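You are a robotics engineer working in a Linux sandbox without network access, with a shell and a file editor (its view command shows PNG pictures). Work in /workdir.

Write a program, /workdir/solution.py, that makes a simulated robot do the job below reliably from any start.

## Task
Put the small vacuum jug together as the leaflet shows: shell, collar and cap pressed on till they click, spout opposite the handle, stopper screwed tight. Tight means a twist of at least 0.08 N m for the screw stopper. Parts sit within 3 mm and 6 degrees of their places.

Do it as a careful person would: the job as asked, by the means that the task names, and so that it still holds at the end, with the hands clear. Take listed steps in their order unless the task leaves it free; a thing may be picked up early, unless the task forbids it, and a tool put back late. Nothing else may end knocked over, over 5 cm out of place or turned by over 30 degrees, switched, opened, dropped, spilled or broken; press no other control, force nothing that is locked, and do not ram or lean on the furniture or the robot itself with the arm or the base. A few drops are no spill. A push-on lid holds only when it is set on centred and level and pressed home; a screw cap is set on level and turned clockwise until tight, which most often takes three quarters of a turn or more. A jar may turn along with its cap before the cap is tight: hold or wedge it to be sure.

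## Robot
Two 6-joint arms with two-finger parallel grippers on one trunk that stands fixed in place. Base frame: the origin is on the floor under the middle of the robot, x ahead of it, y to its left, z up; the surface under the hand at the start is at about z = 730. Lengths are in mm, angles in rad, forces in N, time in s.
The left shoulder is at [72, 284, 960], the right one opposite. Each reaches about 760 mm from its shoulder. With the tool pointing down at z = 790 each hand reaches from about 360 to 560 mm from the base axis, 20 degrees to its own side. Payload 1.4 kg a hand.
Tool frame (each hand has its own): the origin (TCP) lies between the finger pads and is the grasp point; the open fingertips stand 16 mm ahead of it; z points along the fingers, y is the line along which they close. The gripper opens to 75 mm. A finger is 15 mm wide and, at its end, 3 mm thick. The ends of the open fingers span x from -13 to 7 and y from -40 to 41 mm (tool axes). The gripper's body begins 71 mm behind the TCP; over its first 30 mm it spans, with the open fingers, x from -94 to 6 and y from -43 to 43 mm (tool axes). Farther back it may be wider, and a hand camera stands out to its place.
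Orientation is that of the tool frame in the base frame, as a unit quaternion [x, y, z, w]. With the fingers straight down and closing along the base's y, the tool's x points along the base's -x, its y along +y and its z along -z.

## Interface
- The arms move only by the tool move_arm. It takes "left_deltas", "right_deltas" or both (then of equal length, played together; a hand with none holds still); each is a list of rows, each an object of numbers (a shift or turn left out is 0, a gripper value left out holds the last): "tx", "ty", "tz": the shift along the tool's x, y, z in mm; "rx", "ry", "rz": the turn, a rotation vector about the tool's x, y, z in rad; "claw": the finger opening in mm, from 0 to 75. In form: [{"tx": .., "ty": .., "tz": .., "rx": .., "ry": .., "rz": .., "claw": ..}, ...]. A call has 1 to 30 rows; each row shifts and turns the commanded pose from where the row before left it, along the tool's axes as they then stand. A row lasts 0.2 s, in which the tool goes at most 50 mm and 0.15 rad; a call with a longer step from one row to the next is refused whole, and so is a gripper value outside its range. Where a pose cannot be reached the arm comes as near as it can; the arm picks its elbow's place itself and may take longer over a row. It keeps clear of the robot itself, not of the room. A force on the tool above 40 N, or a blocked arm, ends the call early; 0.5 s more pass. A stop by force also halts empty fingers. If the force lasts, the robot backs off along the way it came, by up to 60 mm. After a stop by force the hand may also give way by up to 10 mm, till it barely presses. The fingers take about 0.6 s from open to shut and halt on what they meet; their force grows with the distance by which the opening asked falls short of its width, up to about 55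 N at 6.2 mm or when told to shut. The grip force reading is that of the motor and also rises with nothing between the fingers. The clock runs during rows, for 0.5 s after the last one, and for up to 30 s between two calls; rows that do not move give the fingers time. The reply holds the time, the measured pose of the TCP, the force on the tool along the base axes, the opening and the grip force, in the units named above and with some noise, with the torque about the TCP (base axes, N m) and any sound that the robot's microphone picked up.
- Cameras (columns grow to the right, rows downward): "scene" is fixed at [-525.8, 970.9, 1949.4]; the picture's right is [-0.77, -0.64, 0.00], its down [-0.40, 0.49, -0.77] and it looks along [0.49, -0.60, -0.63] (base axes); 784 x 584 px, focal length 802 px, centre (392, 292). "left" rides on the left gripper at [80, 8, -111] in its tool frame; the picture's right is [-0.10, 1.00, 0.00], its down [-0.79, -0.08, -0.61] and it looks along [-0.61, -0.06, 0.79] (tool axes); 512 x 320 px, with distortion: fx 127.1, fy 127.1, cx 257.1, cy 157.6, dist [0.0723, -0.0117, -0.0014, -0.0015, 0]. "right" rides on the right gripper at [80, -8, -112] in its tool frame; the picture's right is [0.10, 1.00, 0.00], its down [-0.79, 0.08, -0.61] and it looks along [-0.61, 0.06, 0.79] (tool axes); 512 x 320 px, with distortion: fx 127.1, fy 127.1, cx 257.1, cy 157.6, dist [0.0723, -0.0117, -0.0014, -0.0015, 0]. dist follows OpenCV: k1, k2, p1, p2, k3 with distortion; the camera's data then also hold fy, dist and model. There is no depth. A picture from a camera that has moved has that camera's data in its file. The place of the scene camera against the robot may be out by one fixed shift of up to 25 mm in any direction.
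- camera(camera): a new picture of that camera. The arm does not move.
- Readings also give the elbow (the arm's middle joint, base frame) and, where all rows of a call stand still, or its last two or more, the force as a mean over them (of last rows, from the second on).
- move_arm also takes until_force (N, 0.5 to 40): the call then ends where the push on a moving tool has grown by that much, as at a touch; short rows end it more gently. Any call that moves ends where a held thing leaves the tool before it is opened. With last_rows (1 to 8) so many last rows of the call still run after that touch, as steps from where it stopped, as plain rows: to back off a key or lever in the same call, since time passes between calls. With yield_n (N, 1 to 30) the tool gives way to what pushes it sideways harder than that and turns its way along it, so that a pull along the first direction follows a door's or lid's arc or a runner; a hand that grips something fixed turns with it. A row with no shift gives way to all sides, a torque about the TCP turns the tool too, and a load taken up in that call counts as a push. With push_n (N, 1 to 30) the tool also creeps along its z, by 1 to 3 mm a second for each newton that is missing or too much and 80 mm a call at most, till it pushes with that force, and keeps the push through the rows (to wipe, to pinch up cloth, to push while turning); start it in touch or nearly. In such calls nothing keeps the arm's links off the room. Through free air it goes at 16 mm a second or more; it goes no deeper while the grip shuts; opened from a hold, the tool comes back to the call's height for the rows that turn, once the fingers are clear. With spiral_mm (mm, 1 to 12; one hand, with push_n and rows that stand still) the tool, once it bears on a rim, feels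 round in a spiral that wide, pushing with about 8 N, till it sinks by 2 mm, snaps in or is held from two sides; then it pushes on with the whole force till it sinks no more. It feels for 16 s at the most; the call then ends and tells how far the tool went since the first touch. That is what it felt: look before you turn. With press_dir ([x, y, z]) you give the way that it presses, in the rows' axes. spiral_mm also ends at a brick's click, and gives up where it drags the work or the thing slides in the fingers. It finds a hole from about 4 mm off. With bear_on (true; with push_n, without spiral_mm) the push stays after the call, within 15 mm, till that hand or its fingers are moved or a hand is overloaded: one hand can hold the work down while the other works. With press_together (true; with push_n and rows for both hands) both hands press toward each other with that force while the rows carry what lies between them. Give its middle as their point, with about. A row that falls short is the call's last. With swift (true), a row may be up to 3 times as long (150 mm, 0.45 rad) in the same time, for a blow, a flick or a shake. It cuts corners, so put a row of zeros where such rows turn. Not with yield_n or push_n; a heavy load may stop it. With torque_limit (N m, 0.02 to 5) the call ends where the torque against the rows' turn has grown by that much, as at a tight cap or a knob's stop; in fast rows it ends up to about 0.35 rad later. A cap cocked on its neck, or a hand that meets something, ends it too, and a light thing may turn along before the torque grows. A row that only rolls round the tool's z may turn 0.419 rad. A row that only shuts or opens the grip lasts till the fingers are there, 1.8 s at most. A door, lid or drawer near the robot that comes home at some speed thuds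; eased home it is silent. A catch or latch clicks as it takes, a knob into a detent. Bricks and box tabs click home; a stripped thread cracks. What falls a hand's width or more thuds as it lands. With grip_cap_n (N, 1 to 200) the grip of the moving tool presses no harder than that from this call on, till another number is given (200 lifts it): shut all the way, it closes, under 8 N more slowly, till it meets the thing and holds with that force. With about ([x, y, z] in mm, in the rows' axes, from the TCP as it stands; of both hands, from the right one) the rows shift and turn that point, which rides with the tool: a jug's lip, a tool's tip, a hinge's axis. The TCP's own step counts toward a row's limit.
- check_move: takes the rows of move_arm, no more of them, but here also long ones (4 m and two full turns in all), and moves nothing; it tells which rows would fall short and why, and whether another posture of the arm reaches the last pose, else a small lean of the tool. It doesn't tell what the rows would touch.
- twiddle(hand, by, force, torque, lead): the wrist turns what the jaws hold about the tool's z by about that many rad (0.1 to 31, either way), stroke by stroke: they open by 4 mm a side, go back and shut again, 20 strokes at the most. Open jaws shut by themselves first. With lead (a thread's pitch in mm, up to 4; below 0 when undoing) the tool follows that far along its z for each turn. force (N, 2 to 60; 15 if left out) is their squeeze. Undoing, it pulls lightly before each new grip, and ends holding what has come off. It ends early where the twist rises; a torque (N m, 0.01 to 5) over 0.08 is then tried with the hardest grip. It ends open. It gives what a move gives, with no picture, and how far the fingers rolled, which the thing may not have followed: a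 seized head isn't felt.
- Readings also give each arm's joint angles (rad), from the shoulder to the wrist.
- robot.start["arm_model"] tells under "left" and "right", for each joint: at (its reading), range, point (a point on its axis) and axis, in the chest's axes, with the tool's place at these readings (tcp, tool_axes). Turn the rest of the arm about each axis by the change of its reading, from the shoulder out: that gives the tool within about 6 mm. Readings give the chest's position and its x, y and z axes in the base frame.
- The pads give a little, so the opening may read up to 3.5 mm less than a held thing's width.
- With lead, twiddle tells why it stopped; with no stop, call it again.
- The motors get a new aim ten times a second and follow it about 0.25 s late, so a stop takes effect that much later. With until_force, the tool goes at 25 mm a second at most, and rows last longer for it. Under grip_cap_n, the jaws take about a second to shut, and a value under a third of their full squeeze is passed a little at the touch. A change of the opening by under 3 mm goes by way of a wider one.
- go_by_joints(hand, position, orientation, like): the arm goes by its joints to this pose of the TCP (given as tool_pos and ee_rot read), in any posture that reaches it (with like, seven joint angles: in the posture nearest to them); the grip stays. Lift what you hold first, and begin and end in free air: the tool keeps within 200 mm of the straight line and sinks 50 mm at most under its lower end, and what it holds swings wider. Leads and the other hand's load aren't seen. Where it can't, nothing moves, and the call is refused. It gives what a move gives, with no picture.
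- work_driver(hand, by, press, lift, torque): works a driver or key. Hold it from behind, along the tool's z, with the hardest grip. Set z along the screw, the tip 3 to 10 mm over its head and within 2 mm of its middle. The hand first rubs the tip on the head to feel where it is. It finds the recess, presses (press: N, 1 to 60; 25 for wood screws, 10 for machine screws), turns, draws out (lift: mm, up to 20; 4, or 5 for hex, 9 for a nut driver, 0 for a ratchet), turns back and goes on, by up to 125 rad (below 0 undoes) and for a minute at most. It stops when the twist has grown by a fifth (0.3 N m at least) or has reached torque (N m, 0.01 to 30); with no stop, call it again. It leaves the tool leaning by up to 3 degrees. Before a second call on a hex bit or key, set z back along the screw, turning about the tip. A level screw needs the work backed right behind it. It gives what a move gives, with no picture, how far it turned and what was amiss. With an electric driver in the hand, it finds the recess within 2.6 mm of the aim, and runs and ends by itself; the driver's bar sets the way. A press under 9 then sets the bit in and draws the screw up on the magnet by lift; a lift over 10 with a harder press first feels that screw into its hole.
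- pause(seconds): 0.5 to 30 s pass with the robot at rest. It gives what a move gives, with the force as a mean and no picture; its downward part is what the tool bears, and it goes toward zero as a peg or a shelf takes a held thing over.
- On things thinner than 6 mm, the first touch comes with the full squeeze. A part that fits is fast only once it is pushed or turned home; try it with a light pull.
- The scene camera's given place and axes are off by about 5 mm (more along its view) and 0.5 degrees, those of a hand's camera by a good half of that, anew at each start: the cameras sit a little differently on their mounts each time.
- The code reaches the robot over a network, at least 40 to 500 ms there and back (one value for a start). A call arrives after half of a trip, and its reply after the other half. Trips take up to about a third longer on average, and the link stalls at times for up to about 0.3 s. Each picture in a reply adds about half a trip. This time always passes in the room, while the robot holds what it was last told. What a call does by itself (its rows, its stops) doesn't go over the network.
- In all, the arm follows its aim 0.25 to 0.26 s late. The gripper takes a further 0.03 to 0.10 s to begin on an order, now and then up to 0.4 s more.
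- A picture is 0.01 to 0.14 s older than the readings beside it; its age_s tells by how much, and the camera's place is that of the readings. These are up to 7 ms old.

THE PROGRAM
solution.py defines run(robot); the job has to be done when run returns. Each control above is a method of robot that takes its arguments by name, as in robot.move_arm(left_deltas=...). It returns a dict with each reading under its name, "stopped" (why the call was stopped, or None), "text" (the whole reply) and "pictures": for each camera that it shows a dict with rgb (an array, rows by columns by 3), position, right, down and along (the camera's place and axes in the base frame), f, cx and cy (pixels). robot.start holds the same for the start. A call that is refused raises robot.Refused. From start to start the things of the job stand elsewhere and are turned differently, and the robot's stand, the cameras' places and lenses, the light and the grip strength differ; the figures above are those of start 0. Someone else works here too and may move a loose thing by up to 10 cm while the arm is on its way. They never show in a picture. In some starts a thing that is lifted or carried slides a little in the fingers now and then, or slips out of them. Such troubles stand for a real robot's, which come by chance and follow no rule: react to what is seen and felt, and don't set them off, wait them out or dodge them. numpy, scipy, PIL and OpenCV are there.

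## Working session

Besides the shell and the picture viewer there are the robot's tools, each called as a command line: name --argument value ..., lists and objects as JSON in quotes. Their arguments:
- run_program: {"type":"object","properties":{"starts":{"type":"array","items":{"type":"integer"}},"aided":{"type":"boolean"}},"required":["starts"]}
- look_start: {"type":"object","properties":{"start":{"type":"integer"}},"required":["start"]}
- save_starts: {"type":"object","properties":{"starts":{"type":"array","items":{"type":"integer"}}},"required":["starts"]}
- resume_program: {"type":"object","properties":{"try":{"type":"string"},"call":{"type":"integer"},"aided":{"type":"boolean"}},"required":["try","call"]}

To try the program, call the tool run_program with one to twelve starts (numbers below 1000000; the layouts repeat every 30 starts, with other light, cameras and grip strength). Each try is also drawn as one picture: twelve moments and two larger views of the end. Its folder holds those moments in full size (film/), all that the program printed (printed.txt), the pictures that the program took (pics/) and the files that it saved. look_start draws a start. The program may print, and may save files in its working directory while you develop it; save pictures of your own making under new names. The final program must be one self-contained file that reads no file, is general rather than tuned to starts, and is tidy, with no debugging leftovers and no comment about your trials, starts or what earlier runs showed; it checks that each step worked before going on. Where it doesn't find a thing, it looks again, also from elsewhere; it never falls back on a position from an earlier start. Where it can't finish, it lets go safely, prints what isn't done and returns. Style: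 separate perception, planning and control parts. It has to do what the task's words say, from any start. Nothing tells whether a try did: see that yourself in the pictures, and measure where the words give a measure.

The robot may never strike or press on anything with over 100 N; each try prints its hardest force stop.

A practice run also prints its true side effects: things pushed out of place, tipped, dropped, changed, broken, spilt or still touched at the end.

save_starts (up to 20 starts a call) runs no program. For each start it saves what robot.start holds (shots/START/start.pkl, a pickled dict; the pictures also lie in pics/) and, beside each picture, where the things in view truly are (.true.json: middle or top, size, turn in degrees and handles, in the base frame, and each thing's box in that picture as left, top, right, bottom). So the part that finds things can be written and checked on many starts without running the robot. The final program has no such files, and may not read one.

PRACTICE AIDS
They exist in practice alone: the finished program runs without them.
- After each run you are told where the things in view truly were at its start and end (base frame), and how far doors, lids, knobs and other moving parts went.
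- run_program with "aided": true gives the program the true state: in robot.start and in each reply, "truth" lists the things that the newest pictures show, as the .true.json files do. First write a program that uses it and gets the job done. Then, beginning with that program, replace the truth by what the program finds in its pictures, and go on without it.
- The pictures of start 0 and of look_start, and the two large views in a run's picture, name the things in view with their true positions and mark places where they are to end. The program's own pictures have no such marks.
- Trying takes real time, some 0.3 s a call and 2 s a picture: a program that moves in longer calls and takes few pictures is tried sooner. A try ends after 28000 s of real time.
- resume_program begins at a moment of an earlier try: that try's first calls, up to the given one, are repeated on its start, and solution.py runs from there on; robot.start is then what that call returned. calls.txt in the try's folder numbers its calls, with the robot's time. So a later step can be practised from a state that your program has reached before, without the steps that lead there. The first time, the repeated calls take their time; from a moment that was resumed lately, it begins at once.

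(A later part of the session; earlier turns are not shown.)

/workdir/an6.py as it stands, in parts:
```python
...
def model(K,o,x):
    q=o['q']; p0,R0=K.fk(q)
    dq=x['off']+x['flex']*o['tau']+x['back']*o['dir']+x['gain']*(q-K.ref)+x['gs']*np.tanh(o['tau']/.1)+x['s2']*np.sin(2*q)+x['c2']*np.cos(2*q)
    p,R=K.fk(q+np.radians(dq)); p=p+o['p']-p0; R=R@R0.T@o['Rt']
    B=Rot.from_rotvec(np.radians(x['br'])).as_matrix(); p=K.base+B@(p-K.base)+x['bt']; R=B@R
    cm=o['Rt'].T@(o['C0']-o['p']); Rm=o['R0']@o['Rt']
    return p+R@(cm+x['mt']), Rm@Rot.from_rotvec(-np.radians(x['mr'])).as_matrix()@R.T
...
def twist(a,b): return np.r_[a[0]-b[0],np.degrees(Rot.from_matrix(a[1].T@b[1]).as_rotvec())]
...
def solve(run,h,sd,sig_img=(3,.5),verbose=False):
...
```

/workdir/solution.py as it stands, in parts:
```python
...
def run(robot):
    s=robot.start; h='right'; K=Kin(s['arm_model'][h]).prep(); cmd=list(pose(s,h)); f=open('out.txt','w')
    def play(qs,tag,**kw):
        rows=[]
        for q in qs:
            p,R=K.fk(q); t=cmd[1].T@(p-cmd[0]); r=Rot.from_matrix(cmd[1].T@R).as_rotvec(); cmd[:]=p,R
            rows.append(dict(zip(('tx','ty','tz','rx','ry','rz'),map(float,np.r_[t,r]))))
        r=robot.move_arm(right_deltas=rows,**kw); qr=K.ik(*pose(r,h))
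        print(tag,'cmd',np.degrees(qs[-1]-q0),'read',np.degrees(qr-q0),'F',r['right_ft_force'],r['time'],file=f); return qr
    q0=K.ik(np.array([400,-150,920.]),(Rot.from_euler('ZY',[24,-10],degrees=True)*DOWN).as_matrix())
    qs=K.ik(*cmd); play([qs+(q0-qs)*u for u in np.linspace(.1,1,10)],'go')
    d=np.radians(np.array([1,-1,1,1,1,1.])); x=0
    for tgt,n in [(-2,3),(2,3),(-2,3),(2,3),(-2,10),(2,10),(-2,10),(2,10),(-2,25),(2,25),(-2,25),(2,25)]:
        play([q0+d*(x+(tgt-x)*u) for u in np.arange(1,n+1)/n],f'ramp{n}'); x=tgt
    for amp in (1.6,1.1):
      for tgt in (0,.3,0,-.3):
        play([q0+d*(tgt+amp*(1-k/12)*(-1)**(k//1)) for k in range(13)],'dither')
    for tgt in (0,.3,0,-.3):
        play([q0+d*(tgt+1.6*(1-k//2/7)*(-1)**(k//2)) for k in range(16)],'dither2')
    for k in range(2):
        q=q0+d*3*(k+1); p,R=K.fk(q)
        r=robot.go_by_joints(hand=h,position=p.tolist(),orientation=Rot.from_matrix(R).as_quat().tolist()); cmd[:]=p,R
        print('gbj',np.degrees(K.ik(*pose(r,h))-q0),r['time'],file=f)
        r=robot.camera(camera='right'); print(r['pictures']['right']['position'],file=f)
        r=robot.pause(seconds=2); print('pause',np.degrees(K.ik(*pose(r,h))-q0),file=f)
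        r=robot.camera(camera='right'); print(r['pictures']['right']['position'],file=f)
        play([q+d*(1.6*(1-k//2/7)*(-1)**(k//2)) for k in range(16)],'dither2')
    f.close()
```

run_program --starts '[25]' --aided true

```text
start 25: the program ran to its end; ended at 108 s after 35 calls; force stops 0; side effects: none; picture: runs/008_start25/film.png
truly, at the start (base frame, mm): jug foot middle [397.0, 23.0, 741.0], turned -19.0 degrees; buffer ring middle [291.0, 209.0, 738.0], turned 169.0 degrees; silvered liner middle [401.0, 181.0, 805.0], turned -159.0 degrees; sealing ring middle [264.0, -37.0, 735.0], turned -10.0 degrees; tea infuser middle [485.0, -164.0, 770.0], turned 4.0 degrees; steel shell middle [296.0, 363.0, 804.0], turned 5.0 degrees; pouring collar middle [280.0, -226.0, 750.0], turned -54.0 degrees; screw stopper middle [399.0, -108.0, 743.0], turned 64.0 degrees; steel cap middle [490.0, -289.0, 737.0], turned 38.0 degrees; leaflet middle [712.0, 19.0, 863.0], turned -89.0 degrees
truly, at the end (base frame, mm): jug foot middle [397.0, 23.0, 741.0], turned -19.0 degrees; buffer ring middle [291.0, 209.0, 738.0], turned 169.0 degrees; silvered liner middle [401.0, 181.0, 805.0], turned -159.0 degrees; sealing ring middle [264.0, -37.0, 735.0], turned -10.0 degrees; tea infuser middle [485.0, -164.0, 770.0], turned 4.0 degrees; steel shell middle [296.0, 363.0, 804.0], turned 5.0 degrees; pouring collar middle [280.0, -226.0, 750.0], turned -54.0 degrees; screw stopper middle [399.0, -108.0, 743.0], turned 64.0 degrees; steel cap middle [490.0, -289.0, 737.0], turned 38.0 degrees; leaflet middle [712.0, 19.0, 863.0], turned -89.0 degrees
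```

```bash
cd /workdir; cat runs/008*/out.txt | sed -E 's/cmd \[ *([-0-9.]+)[^]]*\]/cmd \1/; s/ +/ /g'
```

```text
go cmd 0. read [-0.24 -0.65 0.4 0.89 -0.42 0.88] F [-3.9, -2.8, -0.7] 2.8
ramp3 cmd -2. read [-1.83 1.2 -1.42 -1.12 -1.44 -1.46] F [-6.1, -1.7, -0.9] 4.3
ramp3 cmd 2. read [ 1.89 -0.52 0.77 1.53 1.17 1.38] F [4.1, 2.7, 0.3] 5.8
ramp3 cmd -2. read [-1.6 0.86 -1.24 -0.92 -1.18 -1.37] F [-5.1, -1.3, -1.4] 7.5
ramp3 cmd 2. read [ 1.55 -0.38 0.59 1.79 1.08 1.16] F [4.9, 1.5, 0.4] 9.0
ramp10 cmd -2. read [-1.68 1.08 -1.3 -1.2 -1.16 -1.33] F [-5.4, -0.8, -0.2] 12.1
ramp10 cmd 2. read [ 1.56 -0.76 1.39 1.39 1.19 1.16] F [5.7, 1.5, 0.2] 15.0
ramp10 cmd -2. read [-1.47 0.93 -1.05 -1.29 -1.01 -1.14] F [-5.2, -2.6, -1.5] 17.9
ramp10 cmd 2. read [ 1.68 -0.48 1.05 1.48 1.32 1.28] F [5.6, 2.1, 0.1] 20.8
ramp25 cmd -2. read [-1.5 1.02 -1.32 -1.23 -1.14 -1.52] F [-5.7, -1.2, -0.5] 26.7
ramp25 cmd 2. read [ 1.59 -0.71 1.68 1.09 1.33 1.55] F [5.7, 0.8, -0.3] 32.6
ramp25 cmd -2. read [-1.55 1.06 -1.42 -1.17 -1.13 -1.34] F [-4.8, -1.4, -0.9] 38.5
ramp25 cmd 2. read [ 1.55 -0.75 1.66 1.14 1.33 1.51] F [4.5, -0.9, 0.1] 44.4
dither cmd 0. read [-0.14 -0.57 0.07 -0.12 0.24 -0.05] F [1.2, 0.4, 2.0] 48.0
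dither cmd 0.3 read [ 0.37 -0.4 0.59 0.14 0.35 0.25] F [-2.1, -0.8, -0.6] 51.5
dither cmd 0. read [ 0.09 -0.43 0.23 0.02 0.18 0.07] F [-2.0, -0.7, -0.4] 55.0
dither cmd -0.3 read [-0.17 -0.47 0.34 -0.43 -0.02 -0.17] F [-4.2, -2.2, -1.3] 58.5
dither cmd 0. read [-0.04 -0.37 0.11 -0.07 -0.05 -0.14] F [-2.2, -0.8, -0.7] 62.0
dither cmd 0.3 read [ 0.36 -0.33 0.05 0.49 0.36 0.11] F [0.5, -0.2, 0.7] 65.5
dither cmd 0. read [-0.02 -0.32 0.06 0.11 0.27 -0.04] F [-2.4, -0.5, -0.5] 69.0
dither cmd -0.3 read [-0.11 -0.16 -0. -0.37 0.11 -0.01] F [-0.7, -0.1, 0.4] 72.5
dither2 cmd 0. read [ 0.07 -0.08 0.23 -0.14 -0.08 0.22] F [-4.6, -1.7, -0.8] 76.6
dither2 cmd 0.3 read [ 0.25 -0.06 0.4 0.14 0.43 0.24] F [-2.8, -1.2, -0.9] 80.7
dither2 cmd 0. read [ 0.07 0.33 -0.01 -0.17 -0. 0.1 ] F [-2.2, -1.1, -1.1] 84.8
dither2 cmd -0.3 read [-0.32 0.71 -0.59 -0.49 -0.32 -0.4 ] F [1.0, 0.1, -0.2] 88.9
gbj [ 2.78 -1.43 2.01 2.51 1.66 1.81] 90.0
[ 292.8 -188.9 1022.7]
pause [ 2.78 -1.56 2.16 2.61 2.13 2.26]
[ 292.6 -189. 1022.8]
dither2 cmd 3. read [ 2.97 -3.03 3.06 2.69 3.02 2.94] F [-1.1, -0.1, -0.6] 98.2
gbj [ 5.8 -4.78 5.57 5.06 4.81 5.11] 99.4
[ 265.9 -184.2 1032.5]
pause [ 5.86 -5.03 5.67 5.33 5.52 5.6 ]
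[ 265.5 -184.7 1032.9]
dither2 cmd 6. read [ 5.99 -5.81 5.32 6.39 6.04 5.96] F [1.5, 1.7, 2.2] 107.5
```

```bash
cd /workdir
mkdir -p src; cat > src/a_model.py <<'E'
"""Assembles the small vacuum jug with two soft, uncalibrated arms.

Model:      shapes of the parts and of the robot, and the arms' kinematics.
Perception: finds the parts and fits their outlines in the pictures; one filter holds
            the parts' poses together with the errors of the arms and cameras.
Planning:   chooses grips, the place of the jug, viewpoints and free paths.
Control:    moves the arms against their friction, and grips, sets on and presses.
Job:        the leaflet's steps, each checked before the next one begins.

Lengths are in mm, angles in rad. "World" is the base frame with the table top at TABLE.
"""
import itertools

import cv2
import numpy as np
from scipy.spatial.transform import Rotation

# ======================================================================================
# Model
# ======================================================================================

TABLE = 730.0
HANDS = ("left", "right")
OTHER = {"left": "right", "right": "left"}
UP = np.array([0.0, 0.0, 1.0])
DEG = np.pi / 180
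OPEN = 75.0


def unit(v):
    return v / np.maximum(np.linalg.norm(v, axis=-1, keepdims=True), 1e-9)


def wrap(angle):
    return (angle + np.pi) % (2 * np.pi) - np.pi


def skew(v):
    return np.array([[0, -v[2], v[1]], [v[2], 0, -v[0]], [-v[1], v[0], 0.0]])


def rot(vector):
    angle = np.linalg.norm(vector)
    k = skew(np.asarray(vector) / max(angle, 1e-12))
    return np.eye(3) + np.sin(angle) * k + (1 - np.cos(angle)) * k @ k


def rotvec(matrix):
    return Rotation.from_matrix(matrix).as_rotvec()


def nearest_rotation(matrix):
    u, _, v = np.linalg.svd(np.array(matrix, float))
    return u @ v


def heading(v):
    return np.arctan2(v[1], v[0])


class Pose:
    """A rigid placement: position p and rotation matrix R."""

    def __init__(self, p=(0, 0, 0), R=np.eye(3)):
        self.p, self.R = np.array(p, float), np.array(R, float)

    def __matmul__(self, other):
        return Pose(self.apply(other.p), self.R @ other.R)

    def inv(self):
        return Pose(-self.R.T @ self.p, self.R.T)

    def apply(self, points):
        return np.asarray(points) @ self.R.T + self.p

    def local(self, points):
        return (np.asarray(points) - self.p) @ self.R

    def shifted(self, shift):
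        return Pose(self.p + shift, self.R)

    @property
    def yaw(self):
        return heading(self.R[:, 0])

    @property
    def tilt(self):
        return np.arccos(np.clip(self.R[2, 2], -1, 1))


def standing(xy, yaw=0.0, height=0.0):
    """An upright pose on the table, or `height` above it."""
    return Pose([xy[0], xy[1], TABLE + height], rot(UP * yaw))


def crosses(profile, points, eye):
    """Whether the lines from the points to the eye meet the surface swept by a profile."""
    a, d = profile, np.roll(profile, -1, 0) - profile
    nr, nz = np.where(np.abs(d[:, 1]) < 1e-3, 1e-3, d[:, 1]), -d[:, 0]
    ray = unit(eye - points)
    u = nr * a[:, 0] + nz * (a[:, 1] - points[:, 2:])
    v = -nz * ray[:, 2:]
    qa = nr ** 2 * (ray[:, :2] ** 2).sum(1)[:, None] - v * v
    qb = nr ** 2 * (ray[:, :2] * points[:, :2]).sum(1)[:, None] - u * v
    qc = nr ** 2 * (points[:, :2] ** 2).sum(1)[:, None] - u * u
    disc = qb * qb - qa * qc
    hit = np.zeros(len(points), bool)
    for sign in (-1, 1):
        t = (-qb + sign * np.sqrt(np.maximum(disc, 0))) / np.where(qa == 0, 1e-12, qa)
        r, z = (u + t * v) / nr, points[:, 2:] + t * ray[:, 2:]
        s = ((r - a[:, 0]) * d[:, 0] + (z - a[:, 1]) * d[:, 1]) / (d * d).sum(1)
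        hit |= ((disc > 0) & (t > 0) & (r > 0) & (s >= 0) & (s <= 1)).any(1)
    return hit


class Shape:
    """A solid of revolution about z, standing on z = 0, with optional tubes (handle, spout).

    The profile runs anticlockwise through (radius, height, weight) corners; the weight says
    how well that rim can be located in a picture. `sides` is the same for the side outlines.
    """

    def __init__(self, profile, sides, tubes=()):
        corners = np.array(profile, float)
        self.profile, self.weights, self.sides = corners[:, :2], corners[:, 2], sides
        self.radius, self.height = self.profile.max(0)
        self.steps = np.roll(self.profile, -1, 0) - self.profile
        self.normals = unit(np.stack([self.steps[:, 1], -self.steps[:, 0]], 1))
        self.tubes = np.array(tubes, float).reshape(-1, 3)
        outer = self.profile[:np.argmax(self.profile[:, 1]) + 1]
        outer = outer[outer[:, 0] > 0]
        self.outer = np.vstack([[0, 0], outer, [0, self.height]])
        self.cover = np.vstack([[0, -1], outer + [1.5, 0], [0, self.height + 1]])
        self.cover[1, 1] -= 1
        self.cover[-2, 1] += 1
        self.tube_balls = np.zeros((0, 4))
        for a, b in zip(self.tubes, self.tubes[1:]):
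            x, z, r = np.linspace(a, b, 2 + int(np.linalg.norm(b - a) / 5)).T
            self.tube_balls = np.vstack([self.tube_balls, np.stack([x, 0 * x, z, r], 1)])

    def outline(self, eye, spacing):
        """Visible outline as seen from `eye`: points, tangents, outward directions, weights, ids."""
        rho, toward = np.hypot(eye[0], eye[1]), heading(eye)
        found = []
        for k, (r, z) in enumerate(self.profile):
            (nr, nz), step = self.normals[k], self.steps[k]
            if self.weights[k]:
                a = toward + np.linspace(0, 2 * np.pi, max(12, int(2 * np.pi * r / spacing)), endpoint=False)
                radial = np.stack([np.cos(a), np.sin(a), 0 * a], 1)
                out = unit(self.normals[k - 1] + self.normals[k])
                faces = [n[0] * (rho * np.cos(a - toward) - r) + n[1] * (eye[2] - z) > 0
                         for n in (self.normals[k - 1], self.normals[k])]
                edge_on = faces[0] != faces[1]
                found.append((r * radial + z * UP, np.cross(UP, radial), out[0] * radial + out[1] * UP,
                              self.weights[k] * np.where(edge_on, 1, 0.6), np.where(edge_on, k, 50 + k)))
            cosine = (nr * r + nz * (z - eye[2])) / (nr * rho) if nr > 0.2 and rho > 1 else 2
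            count = int(np.linalg.norm(step) / spacing)
            if abs(cosine) < 1 and count > 2:
                along = self.profile[k] + step * ((np.arange(count) + 0.5) / count)[:, None]
                for a in toward + np.array([-1, 1]) * np.arccos(cosine):
                    plane = np.array([[np.cos(a), np.sin(a), 0], UP])
                    found.append((along @ plane, np.tile(unit(step) @ plane, (count, 1)),
                                  np.tile(self.normals[k] @ plane, (count, 1)),
                                  np.full(count, self.sides), np.full(count, 100 + k)))
        body = sum(len(f[0]) for f in found)
        for k, (a, b) in enumerate(zip(self.tubes, self.tubes[1:])):
            count = 2 + int(np.linalg.norm(b - a) / spacing)
            x, z, r = np.linspace(a, b, count + 1)[1:].T
            middle, way = np.stack([x, 0 * x, z], 1), unit(np.array([b[0] - a[0], 0, b[1] - a[1]]))
            across = np.cross(way, unit(eye - middle))
            for side in (-1, 1):
                out = side * unit(across)
                found.append((middle + out * r[:, None], np.tile(way, (count, 1)), out,
                              0.8 * (np.linalg.norm(across, axis=1) > 0.4), np.full(count, 200 + k)))
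        points, tangents, outward, weights, ids = (np.concatenate(f) for f in zip(*found))
        seen = (weights > 0) & ~crosses(self.profile, points + 0.3 * outward, eye)
        seen[:body] &= ~behind_balls(self.tube_balls + [0, 0, 0, 2], points[:body], eye)
        return points[seen], tangents[seen], outward[seen], weights[seen], ids[seen]

    def hides(self, points, eye):
        return crosses(self.cover, points, eye) | behind_balls(self.tube_balls + [0, 0, 0, 2], points, eye)

    def distance(self, points):
        """Distance of points from the filled shape, negative inside."""
        rz = np.stack([np.hypot(points[:, 0], points[:, 1]), points[:, 2]], 1)
        a, d = self.outer[:-1], np.diff(self.outer, axis=0)
        s = np.clip(((rz[:, None] - a) * d).sum(2) / (d * d).sum(1), 0, 1)
        gap = np.linalg.norm(rz[:, None] - a - s[..., None] * d, axis=2).min(1)
        inside = rz[:, 0] < np.interp(rz[:, 1], self.outer[1:-1, 1], self.outer[1:-1, 0], 0, 0)
        gap = np.where(inside, -gap, gap)
        if len(self.tube_balls):
            reach = np.linalg.norm(points[:, None] - self.tube_balls[:, :3], axis=2) - self.tube_balls[:, 3]
            gap = np.minimum(gap, reach.min(1))
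        return gap

    def balls(self):
        """Small balls (x, y, z, radius) over the shape's outside."""
        a = np.linspace(0, 2 * np.pi, 10, endpoint=False)
        rings = [np.stack([(r - 3) * np.cos(a), (r - 3) * np.sin(a), 0 * a + np.clip(z, 3, self.height - 3),
                           0 * a + 3], 1) for r, z in self.outer[1:-1]]
        return np.vstack(rings + [self.tube_balls[::2]])


def behind_balls(balls, points, eye):
    """Whether any ball (x, y, z, radius) lies between a point and the eye."""
    if not len(balls) or not len(points):
        return np.zeros(len(points), bool)
    ray, centres = points - eye, balls[:, :3] - eye
    length = np.linalg.norm(ray, axis=1)[:, None]
    along = ray @ centres.T / length
    miss = (centres ** 2).sum(1) - along ** 2
    return ((miss < balls[:, 3] ** 2) & (along > 0) & (along < length)).any(1)


SHAPES = {
    "foot": Shape([(0, 0, 0), (54, 0, 1), (54, 11, 1), (49, 12, 0), (48.5, 23, 1), (46, 23, 1), (46, 12, 0),
                   (31, 12, 0), (31, 19, 1), (28, 19, 1), (28, 12, 0), (0, 12, 0)], 1),
    "buffer": Shape([(20.5, 0, 1), (27, 0, 1), (27, 16, 1), (20.5, 16, 1)], 1),
    "liner": Shape([(0, 0, 0), (19, 0, 1), (19, 10, 0), (32, 13, 0), (40, 22, 1), (40, 90, 1), (21, 118, 1),
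                    (21, 150, 1), (17.5, 150, 1), (17.5, 100, 0), (0, 100, 0)], 1),
    "shell": Shape([(50.5, 0, 0), (53.5, 0, 1), (48, 96, 1), (28, 130, 0), (29.5, 133, 1), (26, 134, 0),
                    (26, 148, 1), (22.5, 148, 1), (22.5, 130, 1), (45, 96, 0)], 1,
                   [(53, 96, 6), (80, 94, 6), (91, 84, 6), (91, 45, 6), (82, 34, 6), (56, 32, 6)]),
    "seal": Shape([(22, 0, 1), (25.5, 0, 1), (25.5, 10, 1), (17, 10, 1), (17, 6, 1), (22, 6, 0)], 1),
    "collar": Shape([(27, 0, 0), (29.5, 0, 1), (29.5, 41, 1), (22.5, 41, 1), (22.5, 29, 0), (17.5, 29, 1),
                     (17.5, 20, 0), (27, 20, 0)], 1, [(31, 34, 7), (44, 38, 3)]),
    "infuser": Shape([(0, 0, 0), (15.5, 0, 1), (15.5, 54, 0), (20.5, 54, 1), (20.5, 56, 1), (16, 56, 0),
                      (16, 80, 1), (13.5, 80, 1), (13.5, 2, 0), (0, 2, 0)], 1),
    "stopper": Shape([(0, 0, 0), (21, 0, 1), (21, 8, 0), (27, 8, 1), (27, 27, 1), (0, 27, 0)], 1),
    "cap": Shape([(0, 0, 0), (30, 0, 1), (30, 10.5, 1), (20, 15, 1), (0, 15, 0)], 1),
}


class Kinematics:
    """Forward and inverse kinematics of one arm, from the robot's own description."""

    JOINTS = [0, 1, 3, 4, 5, 6]

    def __init__(self, model, chest):
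        self.at = np.array(model["at"])[self.JOINTS]
        self.limits = np.array(model["range"])[self.JOINTS]
        self.points = np.array(model["point"])[self.JOINTS] + chest
        self.axes = unit(np.array(model["axis"])[self.JOINTS])
        self.tool = Pose(np.array(model["tcp"]) + chest, nearest_rotation(np.array(model["tool_axes"]).T))
        self.square = np.array([0, 0, 1, 1, 1, 0]) * np.pi / 2
        tool, points, axes = self.chain(self.square)
        wrist = points[5] + axes[5] * ((points[4] - points[5]) @ axes[5])
        self.base, self.wrist, self.square_turn = points[0], tool.local(wrist), tool.R
        self.signs = np.round(axes[range(6), [2, 1, 1, 1, 0, 2]])
        self.links = [complex(v[2], v[0]) for v in np.diff(np.vstack([points[:4], wrist]), axis=0)]

    def chain(self, q):
        """The tool's pose, and a point on each joint's axis with that axis."""
        turns = Rotation.from_rotvec(self.axes * (q - self.at)[:, None]).as_matrix()
        R, p, points, axes = np.eye(3), np.zeros(3), [], []
        for point, axis, turn in zip(self.points, self.axes, turns):
            points.append(R @ point + p)
            axes.append(R @ axis)
            R = R @ turn
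            p = points[-1] - R @ point
        return Pose(p, R) @ self.tool, np.array(points), np.array(axes)

    def forward(self, q):
        return self.chain(q)[0]

    def inverse(self, tool):
        """Joint angles with the elbow up, or None out of reach; limits are not checked."""
        w = tool.apply(self.wrist) - self.base
        swing = heading(w)
        m = rot(-swing * UP) @ tool.R @ self.square_turn.T
        pitch, lean, spin = np.arctan2(m[0, 2], m[2, 2]), -np.arcsin(np.clip(m[1, 2], -1, 1)), np.arctan2(m[1, 0], m[1, 1])
        target = complex(w[2], np.hypot(w[0], w[1])) - self.links[0] - self.links[3] * np.exp(1j * pitch)
        a, b, d = abs(self.links[1]), abs(self.links[2]), abs(target)
        if not abs(a - b) < d < a + b:
            return None
        upper = np.angle(target) - np.arccos((a * a + d * d - b * b) / (2 * a * d))
        shoulder = upper - np.angle(self.links[1])
        fore = np.angle((target - a * np.exp(1j * upper)) / self.links[2])
        return self.square + self.signs * np.array([swing, shoulder, fore - shoulder, wrap(pitch - fore), lean, spin])

    def slack(self, q):
        """How far the nearest joint is from its end."""
        return min((q - self.limits[:, 0]).min(), (self.limits[:, 1] - q).min())


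def row_of_balls(a, b, count):
    return np.linspace(np.array(a, float), np.array(b, float), count)


def gripper_balls(gap):
    """Balls (x, y, z, radius) in the tool frame that fill the gripper; the fingers come first."""
    finger = np.vstack([row_of_balls((4, 2, 13, 3), (2, 5, -20, 5), 7), row_of_balls((-6, 2, 13, 3), (-28, 5, -15, 5), 7),
                        row_of_balls((-4, 8, -15, 8), (-8, 17, -58, 15), 4), row_of_balls((-36, 7, -28, 7), (-88, 8, -62, 8), 6),
                        row_of_balls((-24, 12, -35, 12), (-45, 16, -58, 14), 3)]) + [0, gap / 2, 0, 0]
    body = [(x, y, -84, 20) for x in (-12, -44, -76) for y in (-30, 0, 30)]
    return np.vstack([finger, finger * [1, -1, 1, 1], body, row_of_balls((-44, 0, -115, 34), (-44, 0, -175, 36), 3),
                      row_of_balls((0, 0, -125, 12), (55, 0, -122, 12), 4), [(86, 0, -118, 24)]])


def link_balls(points):
    """Balls along the upper arm, the forearm and the wrist, from the points on the joints' axes."""
    ends = [np.append(points[i], r) for i, r in ((1, 50), (2, 50), (3, 42), (4, 42))]
    return np.vstack([row_of_balls(a, b, n) for a, b, n in zip(ends, ends[1:], (5, 6, 2))])


def placed(pose, balls):
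    return np.column_stack([pose.apply(balls[:, :3]), balls[:, 3]])

E
cat > src/b_world.py <<'E'

# ======================================================================================
# Perception
# ======================================================================================

class Picture:
    """One camera picture with its lens, and the pose that the robot gave for it."""

    def __init__(self, camera, data):
        self.camera, self.rgb = camera, np.asarray(data["rgb"])
        self.given = Pose(data["position"], nearest_rotation(np.array([data["right"], data["down"], data["along"]]).T))
        self.focal = np.array([data["f"], data.get("fy", data["f"])], float)
        self.centre = np.array([data["cx"], data["cy"]], float)
        self.dist = np.array(data.get("dist", np.zeros(5)), float)
        self.size = np.array(self.rgb.shape[1::-1])
        self.smooth = cv2.GaussianBlur(self.rgb.astype(np.float32), (0, 0), 0.6)
        self.joints, self.gaps = {}, {}

    def project(self, local):
        """Pixels of points given in the camera's frame."""
        depth = np.maximum(local[..., 2], 1e-3)
        x, y = local[..., 0] / depth, local[..., 1] / depth
        k1, k2, p1, p2, k3 = self.dist
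        r2 = np.minimum(x * x + y * y, 5.0)
        gain = 1 + r2 * (k1 + r2 * (k2 + r2 * k3))
        return np.stack([x * gain + 2 * p1 * x * y + p2 * (r2 + 2 * x * x),
                         y * gain + p1 * (r2 + 2 * y * y) + 2 * p2 * x * y], -1) * self.focal + self.centre

    def shows(self, local, border=4):
        pixels = self.project(local)
        return (((pixels >= border) & (pixels < self.size - 1 - border)).all(-1)
                & (local[..., 2] > 0.47 * np.linalg.norm(local, axis=-1)))

    def colours(self, pixels):
        return cv2.remap(self.smooth, pixels.astype(np.float32), None, cv2.INTER_CUBIC,
                         borderMode=cv2.BORDER_REPLICATE)


class Joints:
    """An arm's joint readings, with the side of its play on which each gear lies."""

    def __init__(self, q, before=None):
        self.q = q
        self.play = np.zeros(6) if before is None else np.clip(before.play + (q - before.q) / (0.25 * DEG), -1, 1)


class World:
    """Kalman filter over the errors of the arms and cameras and the poses of the parts.

    A part's pose is held relative to its parent: the table (None), a hand or another part.
    Every frame is returned with the 6 x n matrix that maps the state's errors to its twist.
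    """

    ARM_ERRORS = {  # name: (means, standard deviations)
        "zero": (0, np.array([1, 2, 2.5, 4, 3, 3]) * DEG),
        "sag": (np.array([0, 0.04, 0.03, 0.5, 0.55, 0]) * DEG, np.array([0, 0.05, 0.15, 0.3, 0.25, 0]) * DEG),
        "play": (np.array([-0.11, -0.04, -0.02, -0.04, -0.09, -0.06]) * DEG, np.full(6, 0.04 * DEG)),
        "stray": (0, np.array([0.05, 0.05, 0.07, 0.1, 0.1, 0.1]) * DEG),
        "stand": (0, np.array([18, 18, 12, 1.5 * DEG, 1.5 * DEG, 0.1 * DEG])),
        "mount": (0, np.array([3, 2, 3, 0.3 * DEG, 0.3 * DEG, 0.3 * DEG])),
    }
    SCENE_ERROR = np.array([14, 14, 14, 0.5 * DEG, 0.5 * DEG, 0.5 * DEG])

    def __init__(self, start):
        names = [(h, k) for h in HANDS for k in self.ARM_ERRORS] + ["scene"] + list(SHAPES)
        self.slot = {name: slice(6 * i, 6 * i + 6) for i, name in enumerate(names)}
        self.x, spread = np.zeros(6 * len(names)), np.zeros(6 * len(names))
        for hand, (kind, (mean, deviation)) in itertools.product(HANDS, self.ARM_ERRORS.items()):
            self.x[self.slot[hand, kind]], spread[self.slot[hand, kind]] = mean, deviation
        spread[self.slot["scene"]] = self.SCENE_ERROR
        self.P = np.diag(spread ** 2)
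        self.kin = {h: Kinematics(start["arm_model"][h], np.array(start["chest position"])) for h in HANDS}
        self.mount = {h: self.kin[h].tool.inv() @ Picture(h, start["pictures"][h]).given for h in HANDS}
        self.joints = {h: Joints(self.kin[h].at) for h in HANDS}
        self.gaps = {h: start[h + "_finger_gap"] for h in HANDS}
        self.parent, self.base = {}, {}

    # ---- arms

    def note_tool(self, hand, read):
        """Takes in a reading of the tool's pose; the stray errors change as the joints turn."""
        q, before = self.kin[hand].inverse(read), self.joints[hand]
        if q is None:
            return
        self.joints[hand] = Joints(q, before)
        s = self.slot[hand, "stray"]
        kept = np.exp(-np.abs(q - before.q) / (15 * DEG) - 0.01)
        self.x[s] *= kept
        self.P[s] *= kept[:, None]
        self.P[:, s] *= kept
        self.P[s, s] += np.diag((1 - kept ** 2) * self.ARM_ERRORS["stray"][1] ** 2)

    def weight_torques(self, hand, q):
        """Rough torques (N m) of the arm's own weight on its joints."""
        tool, points, axes = self.kin[hand].chain(q)
        centres = np.array([points[0], (points[1] + points[2]) / 2, (points[2] + points[3]) / 2,
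                            points[4], points[5], tool.apply([-44, 0, -100])])
        weights = np.array([0, 15, 10, 4.5, 4, 7])
        moments = np.cumsum((centres * weights[:, None])[::-1], 0)[::-1] - points * np.cumsum(weights[::-1])[::-1, None]
        return (moments[:, 0] * axes[:, 1] - moments[:, 1] * axes[:, 0]) / 1000

    def joint_errors(self, hand, joints):
        factors = {"zero": np.ones(6), "sag": self.weight_torques(hand, joints.q), "play": joints.play, "stray": np.ones(6)}
        return sum(self.x[self.slot[hand, k]] * f for k, f in factors.items()), factors

    def stand(self, hand):
        error, base = self.x[self.slot[hand, "stand"]], self.kin[hand].base
        return Pose(base + error[:3], rot(error[3:])) @ Pose(-base)

    def true_chain(self, hand, joints):
        tool, points, axes = self.kin[hand].chain(joints.q + self.joint_errors(hand, joints)[0])
        stand = self.stand(hand)
        return stand @ tool, stand.apply(points), axes @ stand.R.T

    def tool(self, hand, joints=None):
        return self.true_chain(hand, joints or self.joints[hand])[0]

    def reading_for(self, hand, tool):
        """The joint readings at which the tool truly has this pose, or None."""
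        q = self.kin[hand].inverse(self.stand(hand).inv() @ tool)
        if q is None:
            return None
        joints = Joints(q - self.x[self.slot[hand, "zero"]])
        joints.play = self.joints[hand].play
        return q - self.joint_errors(hand, joints)[0]

    def arm_balls(self, hand, joints=None, gap=None):
        tool, points, _ = self.true_chain(hand, joints or self.joints[hand])
        return np.vstack([placed(tool, gripper_balls(self.gaps[hand] if gap is None else gap)), link_balls(points)])

    # ---- frames

    def frame(self, name, joints):
        """World pose and twist matrix of the table (None), a hand or a part."""
        G = np.zeros((6, len(self.x)))
        if name is None:
            return Pose(), G
        if name in HANDS:
            tool, points, axes = self.true_chain(name, joints[name])
            twists = np.vstack([np.cross(axes, tool.p - points).T, axes.T])
            for kind, factor in self.joint_errors(name, joints[name])[1].items():
                G[:, self.slot[name, kind]] = twists * factor
            G[:, self.slot[name, "stand"]] = carry_twist(tool.p - points[0])
            return tool, G
        return self.child(*self.frame(self.parent[name], joints), self.base[name], self.slot[name])

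    def child(self, parent, G, base, slot):
        error = self.x[slot]
        pose = parent @ Pose(base.p + error[:3], rot(error[3:]) @ base.R)
        G = carry_twist(pose.p - parent.p) @ G
        G[:, slot] += np.kron(np.eye(2), parent.R)
        return pose, G

    def camera_frame(self, picture):
        if picture.camera == "scene":
            return self.child(*self.frame(None, None), picture.given, self.slot["scene"])
        hand = picture.camera
        return self.child(*self.frame(hand, picture.joints), self.mount[hand], self.slot[hand, "mount"])

    def stamp(self, picture):
        """Notes in a new picture how the arms stand."""
        if picture.camera in HANDS:
            self.note_tool(picture.camera, picture.given @ self.mount[picture.camera].inv())
        picture.joints, picture.gaps = dict(self.joints), dict(self.gaps)
        return picture

    # ---- parts

    def pose(self, name):
        return self.frame(name, self.joints)[0]

    def relative(self, name, other):
        return self.pose(other).inv() @ self.pose(name)

    def root(self, name):
        """The hand that carries the part, or None if it rests on the table or on what does."""
        while name in self.parent:
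            name = self.parent[name]
        return name

    def put(self, name, parent, pose, spread):
        """Starts a part's estimate anew, at a world pose; the spread is in the parent's axes."""
        base = self.pose(parent).inv() @ pose
        s = self.slot[name]
        self.parent[name], self.base[name] = parent, base
        self.x[s], self.P[s], self.P[:, s] = 0, 0, 0
        self.P[s, s] = np.diag(np.square(spread))

    def put_on_table(self, name, xy, yaw, spread):
        self.put(name, None, standing(xy, yaw), [spread, spread, 0.2, 0.1 * DEG, 0.1 * DEG, 8 * DEG])

    def loosen(self, name, spread):
        s = self.slot[name]
        self.P[s, s] += np.diag(np.square(spread))

    def forget(self, name):
        self.parent.pop(name, None)

    def update(self, evidence, rounds=4):
        """Iterated filter step. evidence(round) gives, at the present state, information and pull."""
        prior, eye = self.x.copy(), np.eye(len(self.x))
        for turn in range(rounds):
            information, pull = evidence(turn)
            gain = np.linalg.solve(eye + self.P @ information, self.P)
            self.x = prior + gain @ (pull + information @ (self.x - prior))
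        self.P = (gain + gain.T) / 2


def carry_twist(shift):
    """Moves the reference point of a twist (shift, turn) by `shift`."""
    matrix = np.eye(6)
    matrix[:3, 3:] = -skew(shift)
    return matrix

E
python3 - <<'E'
import sys; sys.path.insert(0,'/workdir')
exec(open('/workdir/src/a_model.py').read()); exec(open('/workdir/src/b_world.py').read())
import pickle,time
d=pickle.load(open('/workdir/shots/25/start.pkl','rb')); w=World(d)
for h in HANDS:
    q=w.kin[h].at+np.random.randn(6)*.2; print(w.kin[h].inverse(w.kin[h].forward(q))-q, w.mount[h].p, w.weight_torques(h,q))
t=time.time()
for n,s in SHAPES.items(): print(n,len(s.outline(np.array([200,50,300.]),2)[0]),end=' ')
print(time.time()-t)
E
```

```text
[-2.28240258e-04 -1.50962969e-06 -1.55718337e-05 -2.54793913e-06
  3.71268427e-06 -2.26616336e-04] [  79.84580376    7.72311628 -110.77865813] [ 0.00000000e+00  5.95606801e+00  5.14773345e+00  5.93467507e-01
 -4.51207976e-02 -1.73843199e-04]
[ 1.46090726e-04 -1.38025668e-05 -1.18087036e-05 -1.63459781e-06
  5.75206721e-05  1.70968968e-04] [  80.192416     -8.0125874  -111.94456155] [0.00000000e+00 6.76771897e+00 5.51409679e+00 3.78639171e-01
 6.81848818e-02 3.10188896e-05]
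foot 692 buffer 234 liner 424 shell 642 seal 212 collar 302 infuser 257 stopper 143 cap 213 0.00842142105102539
```

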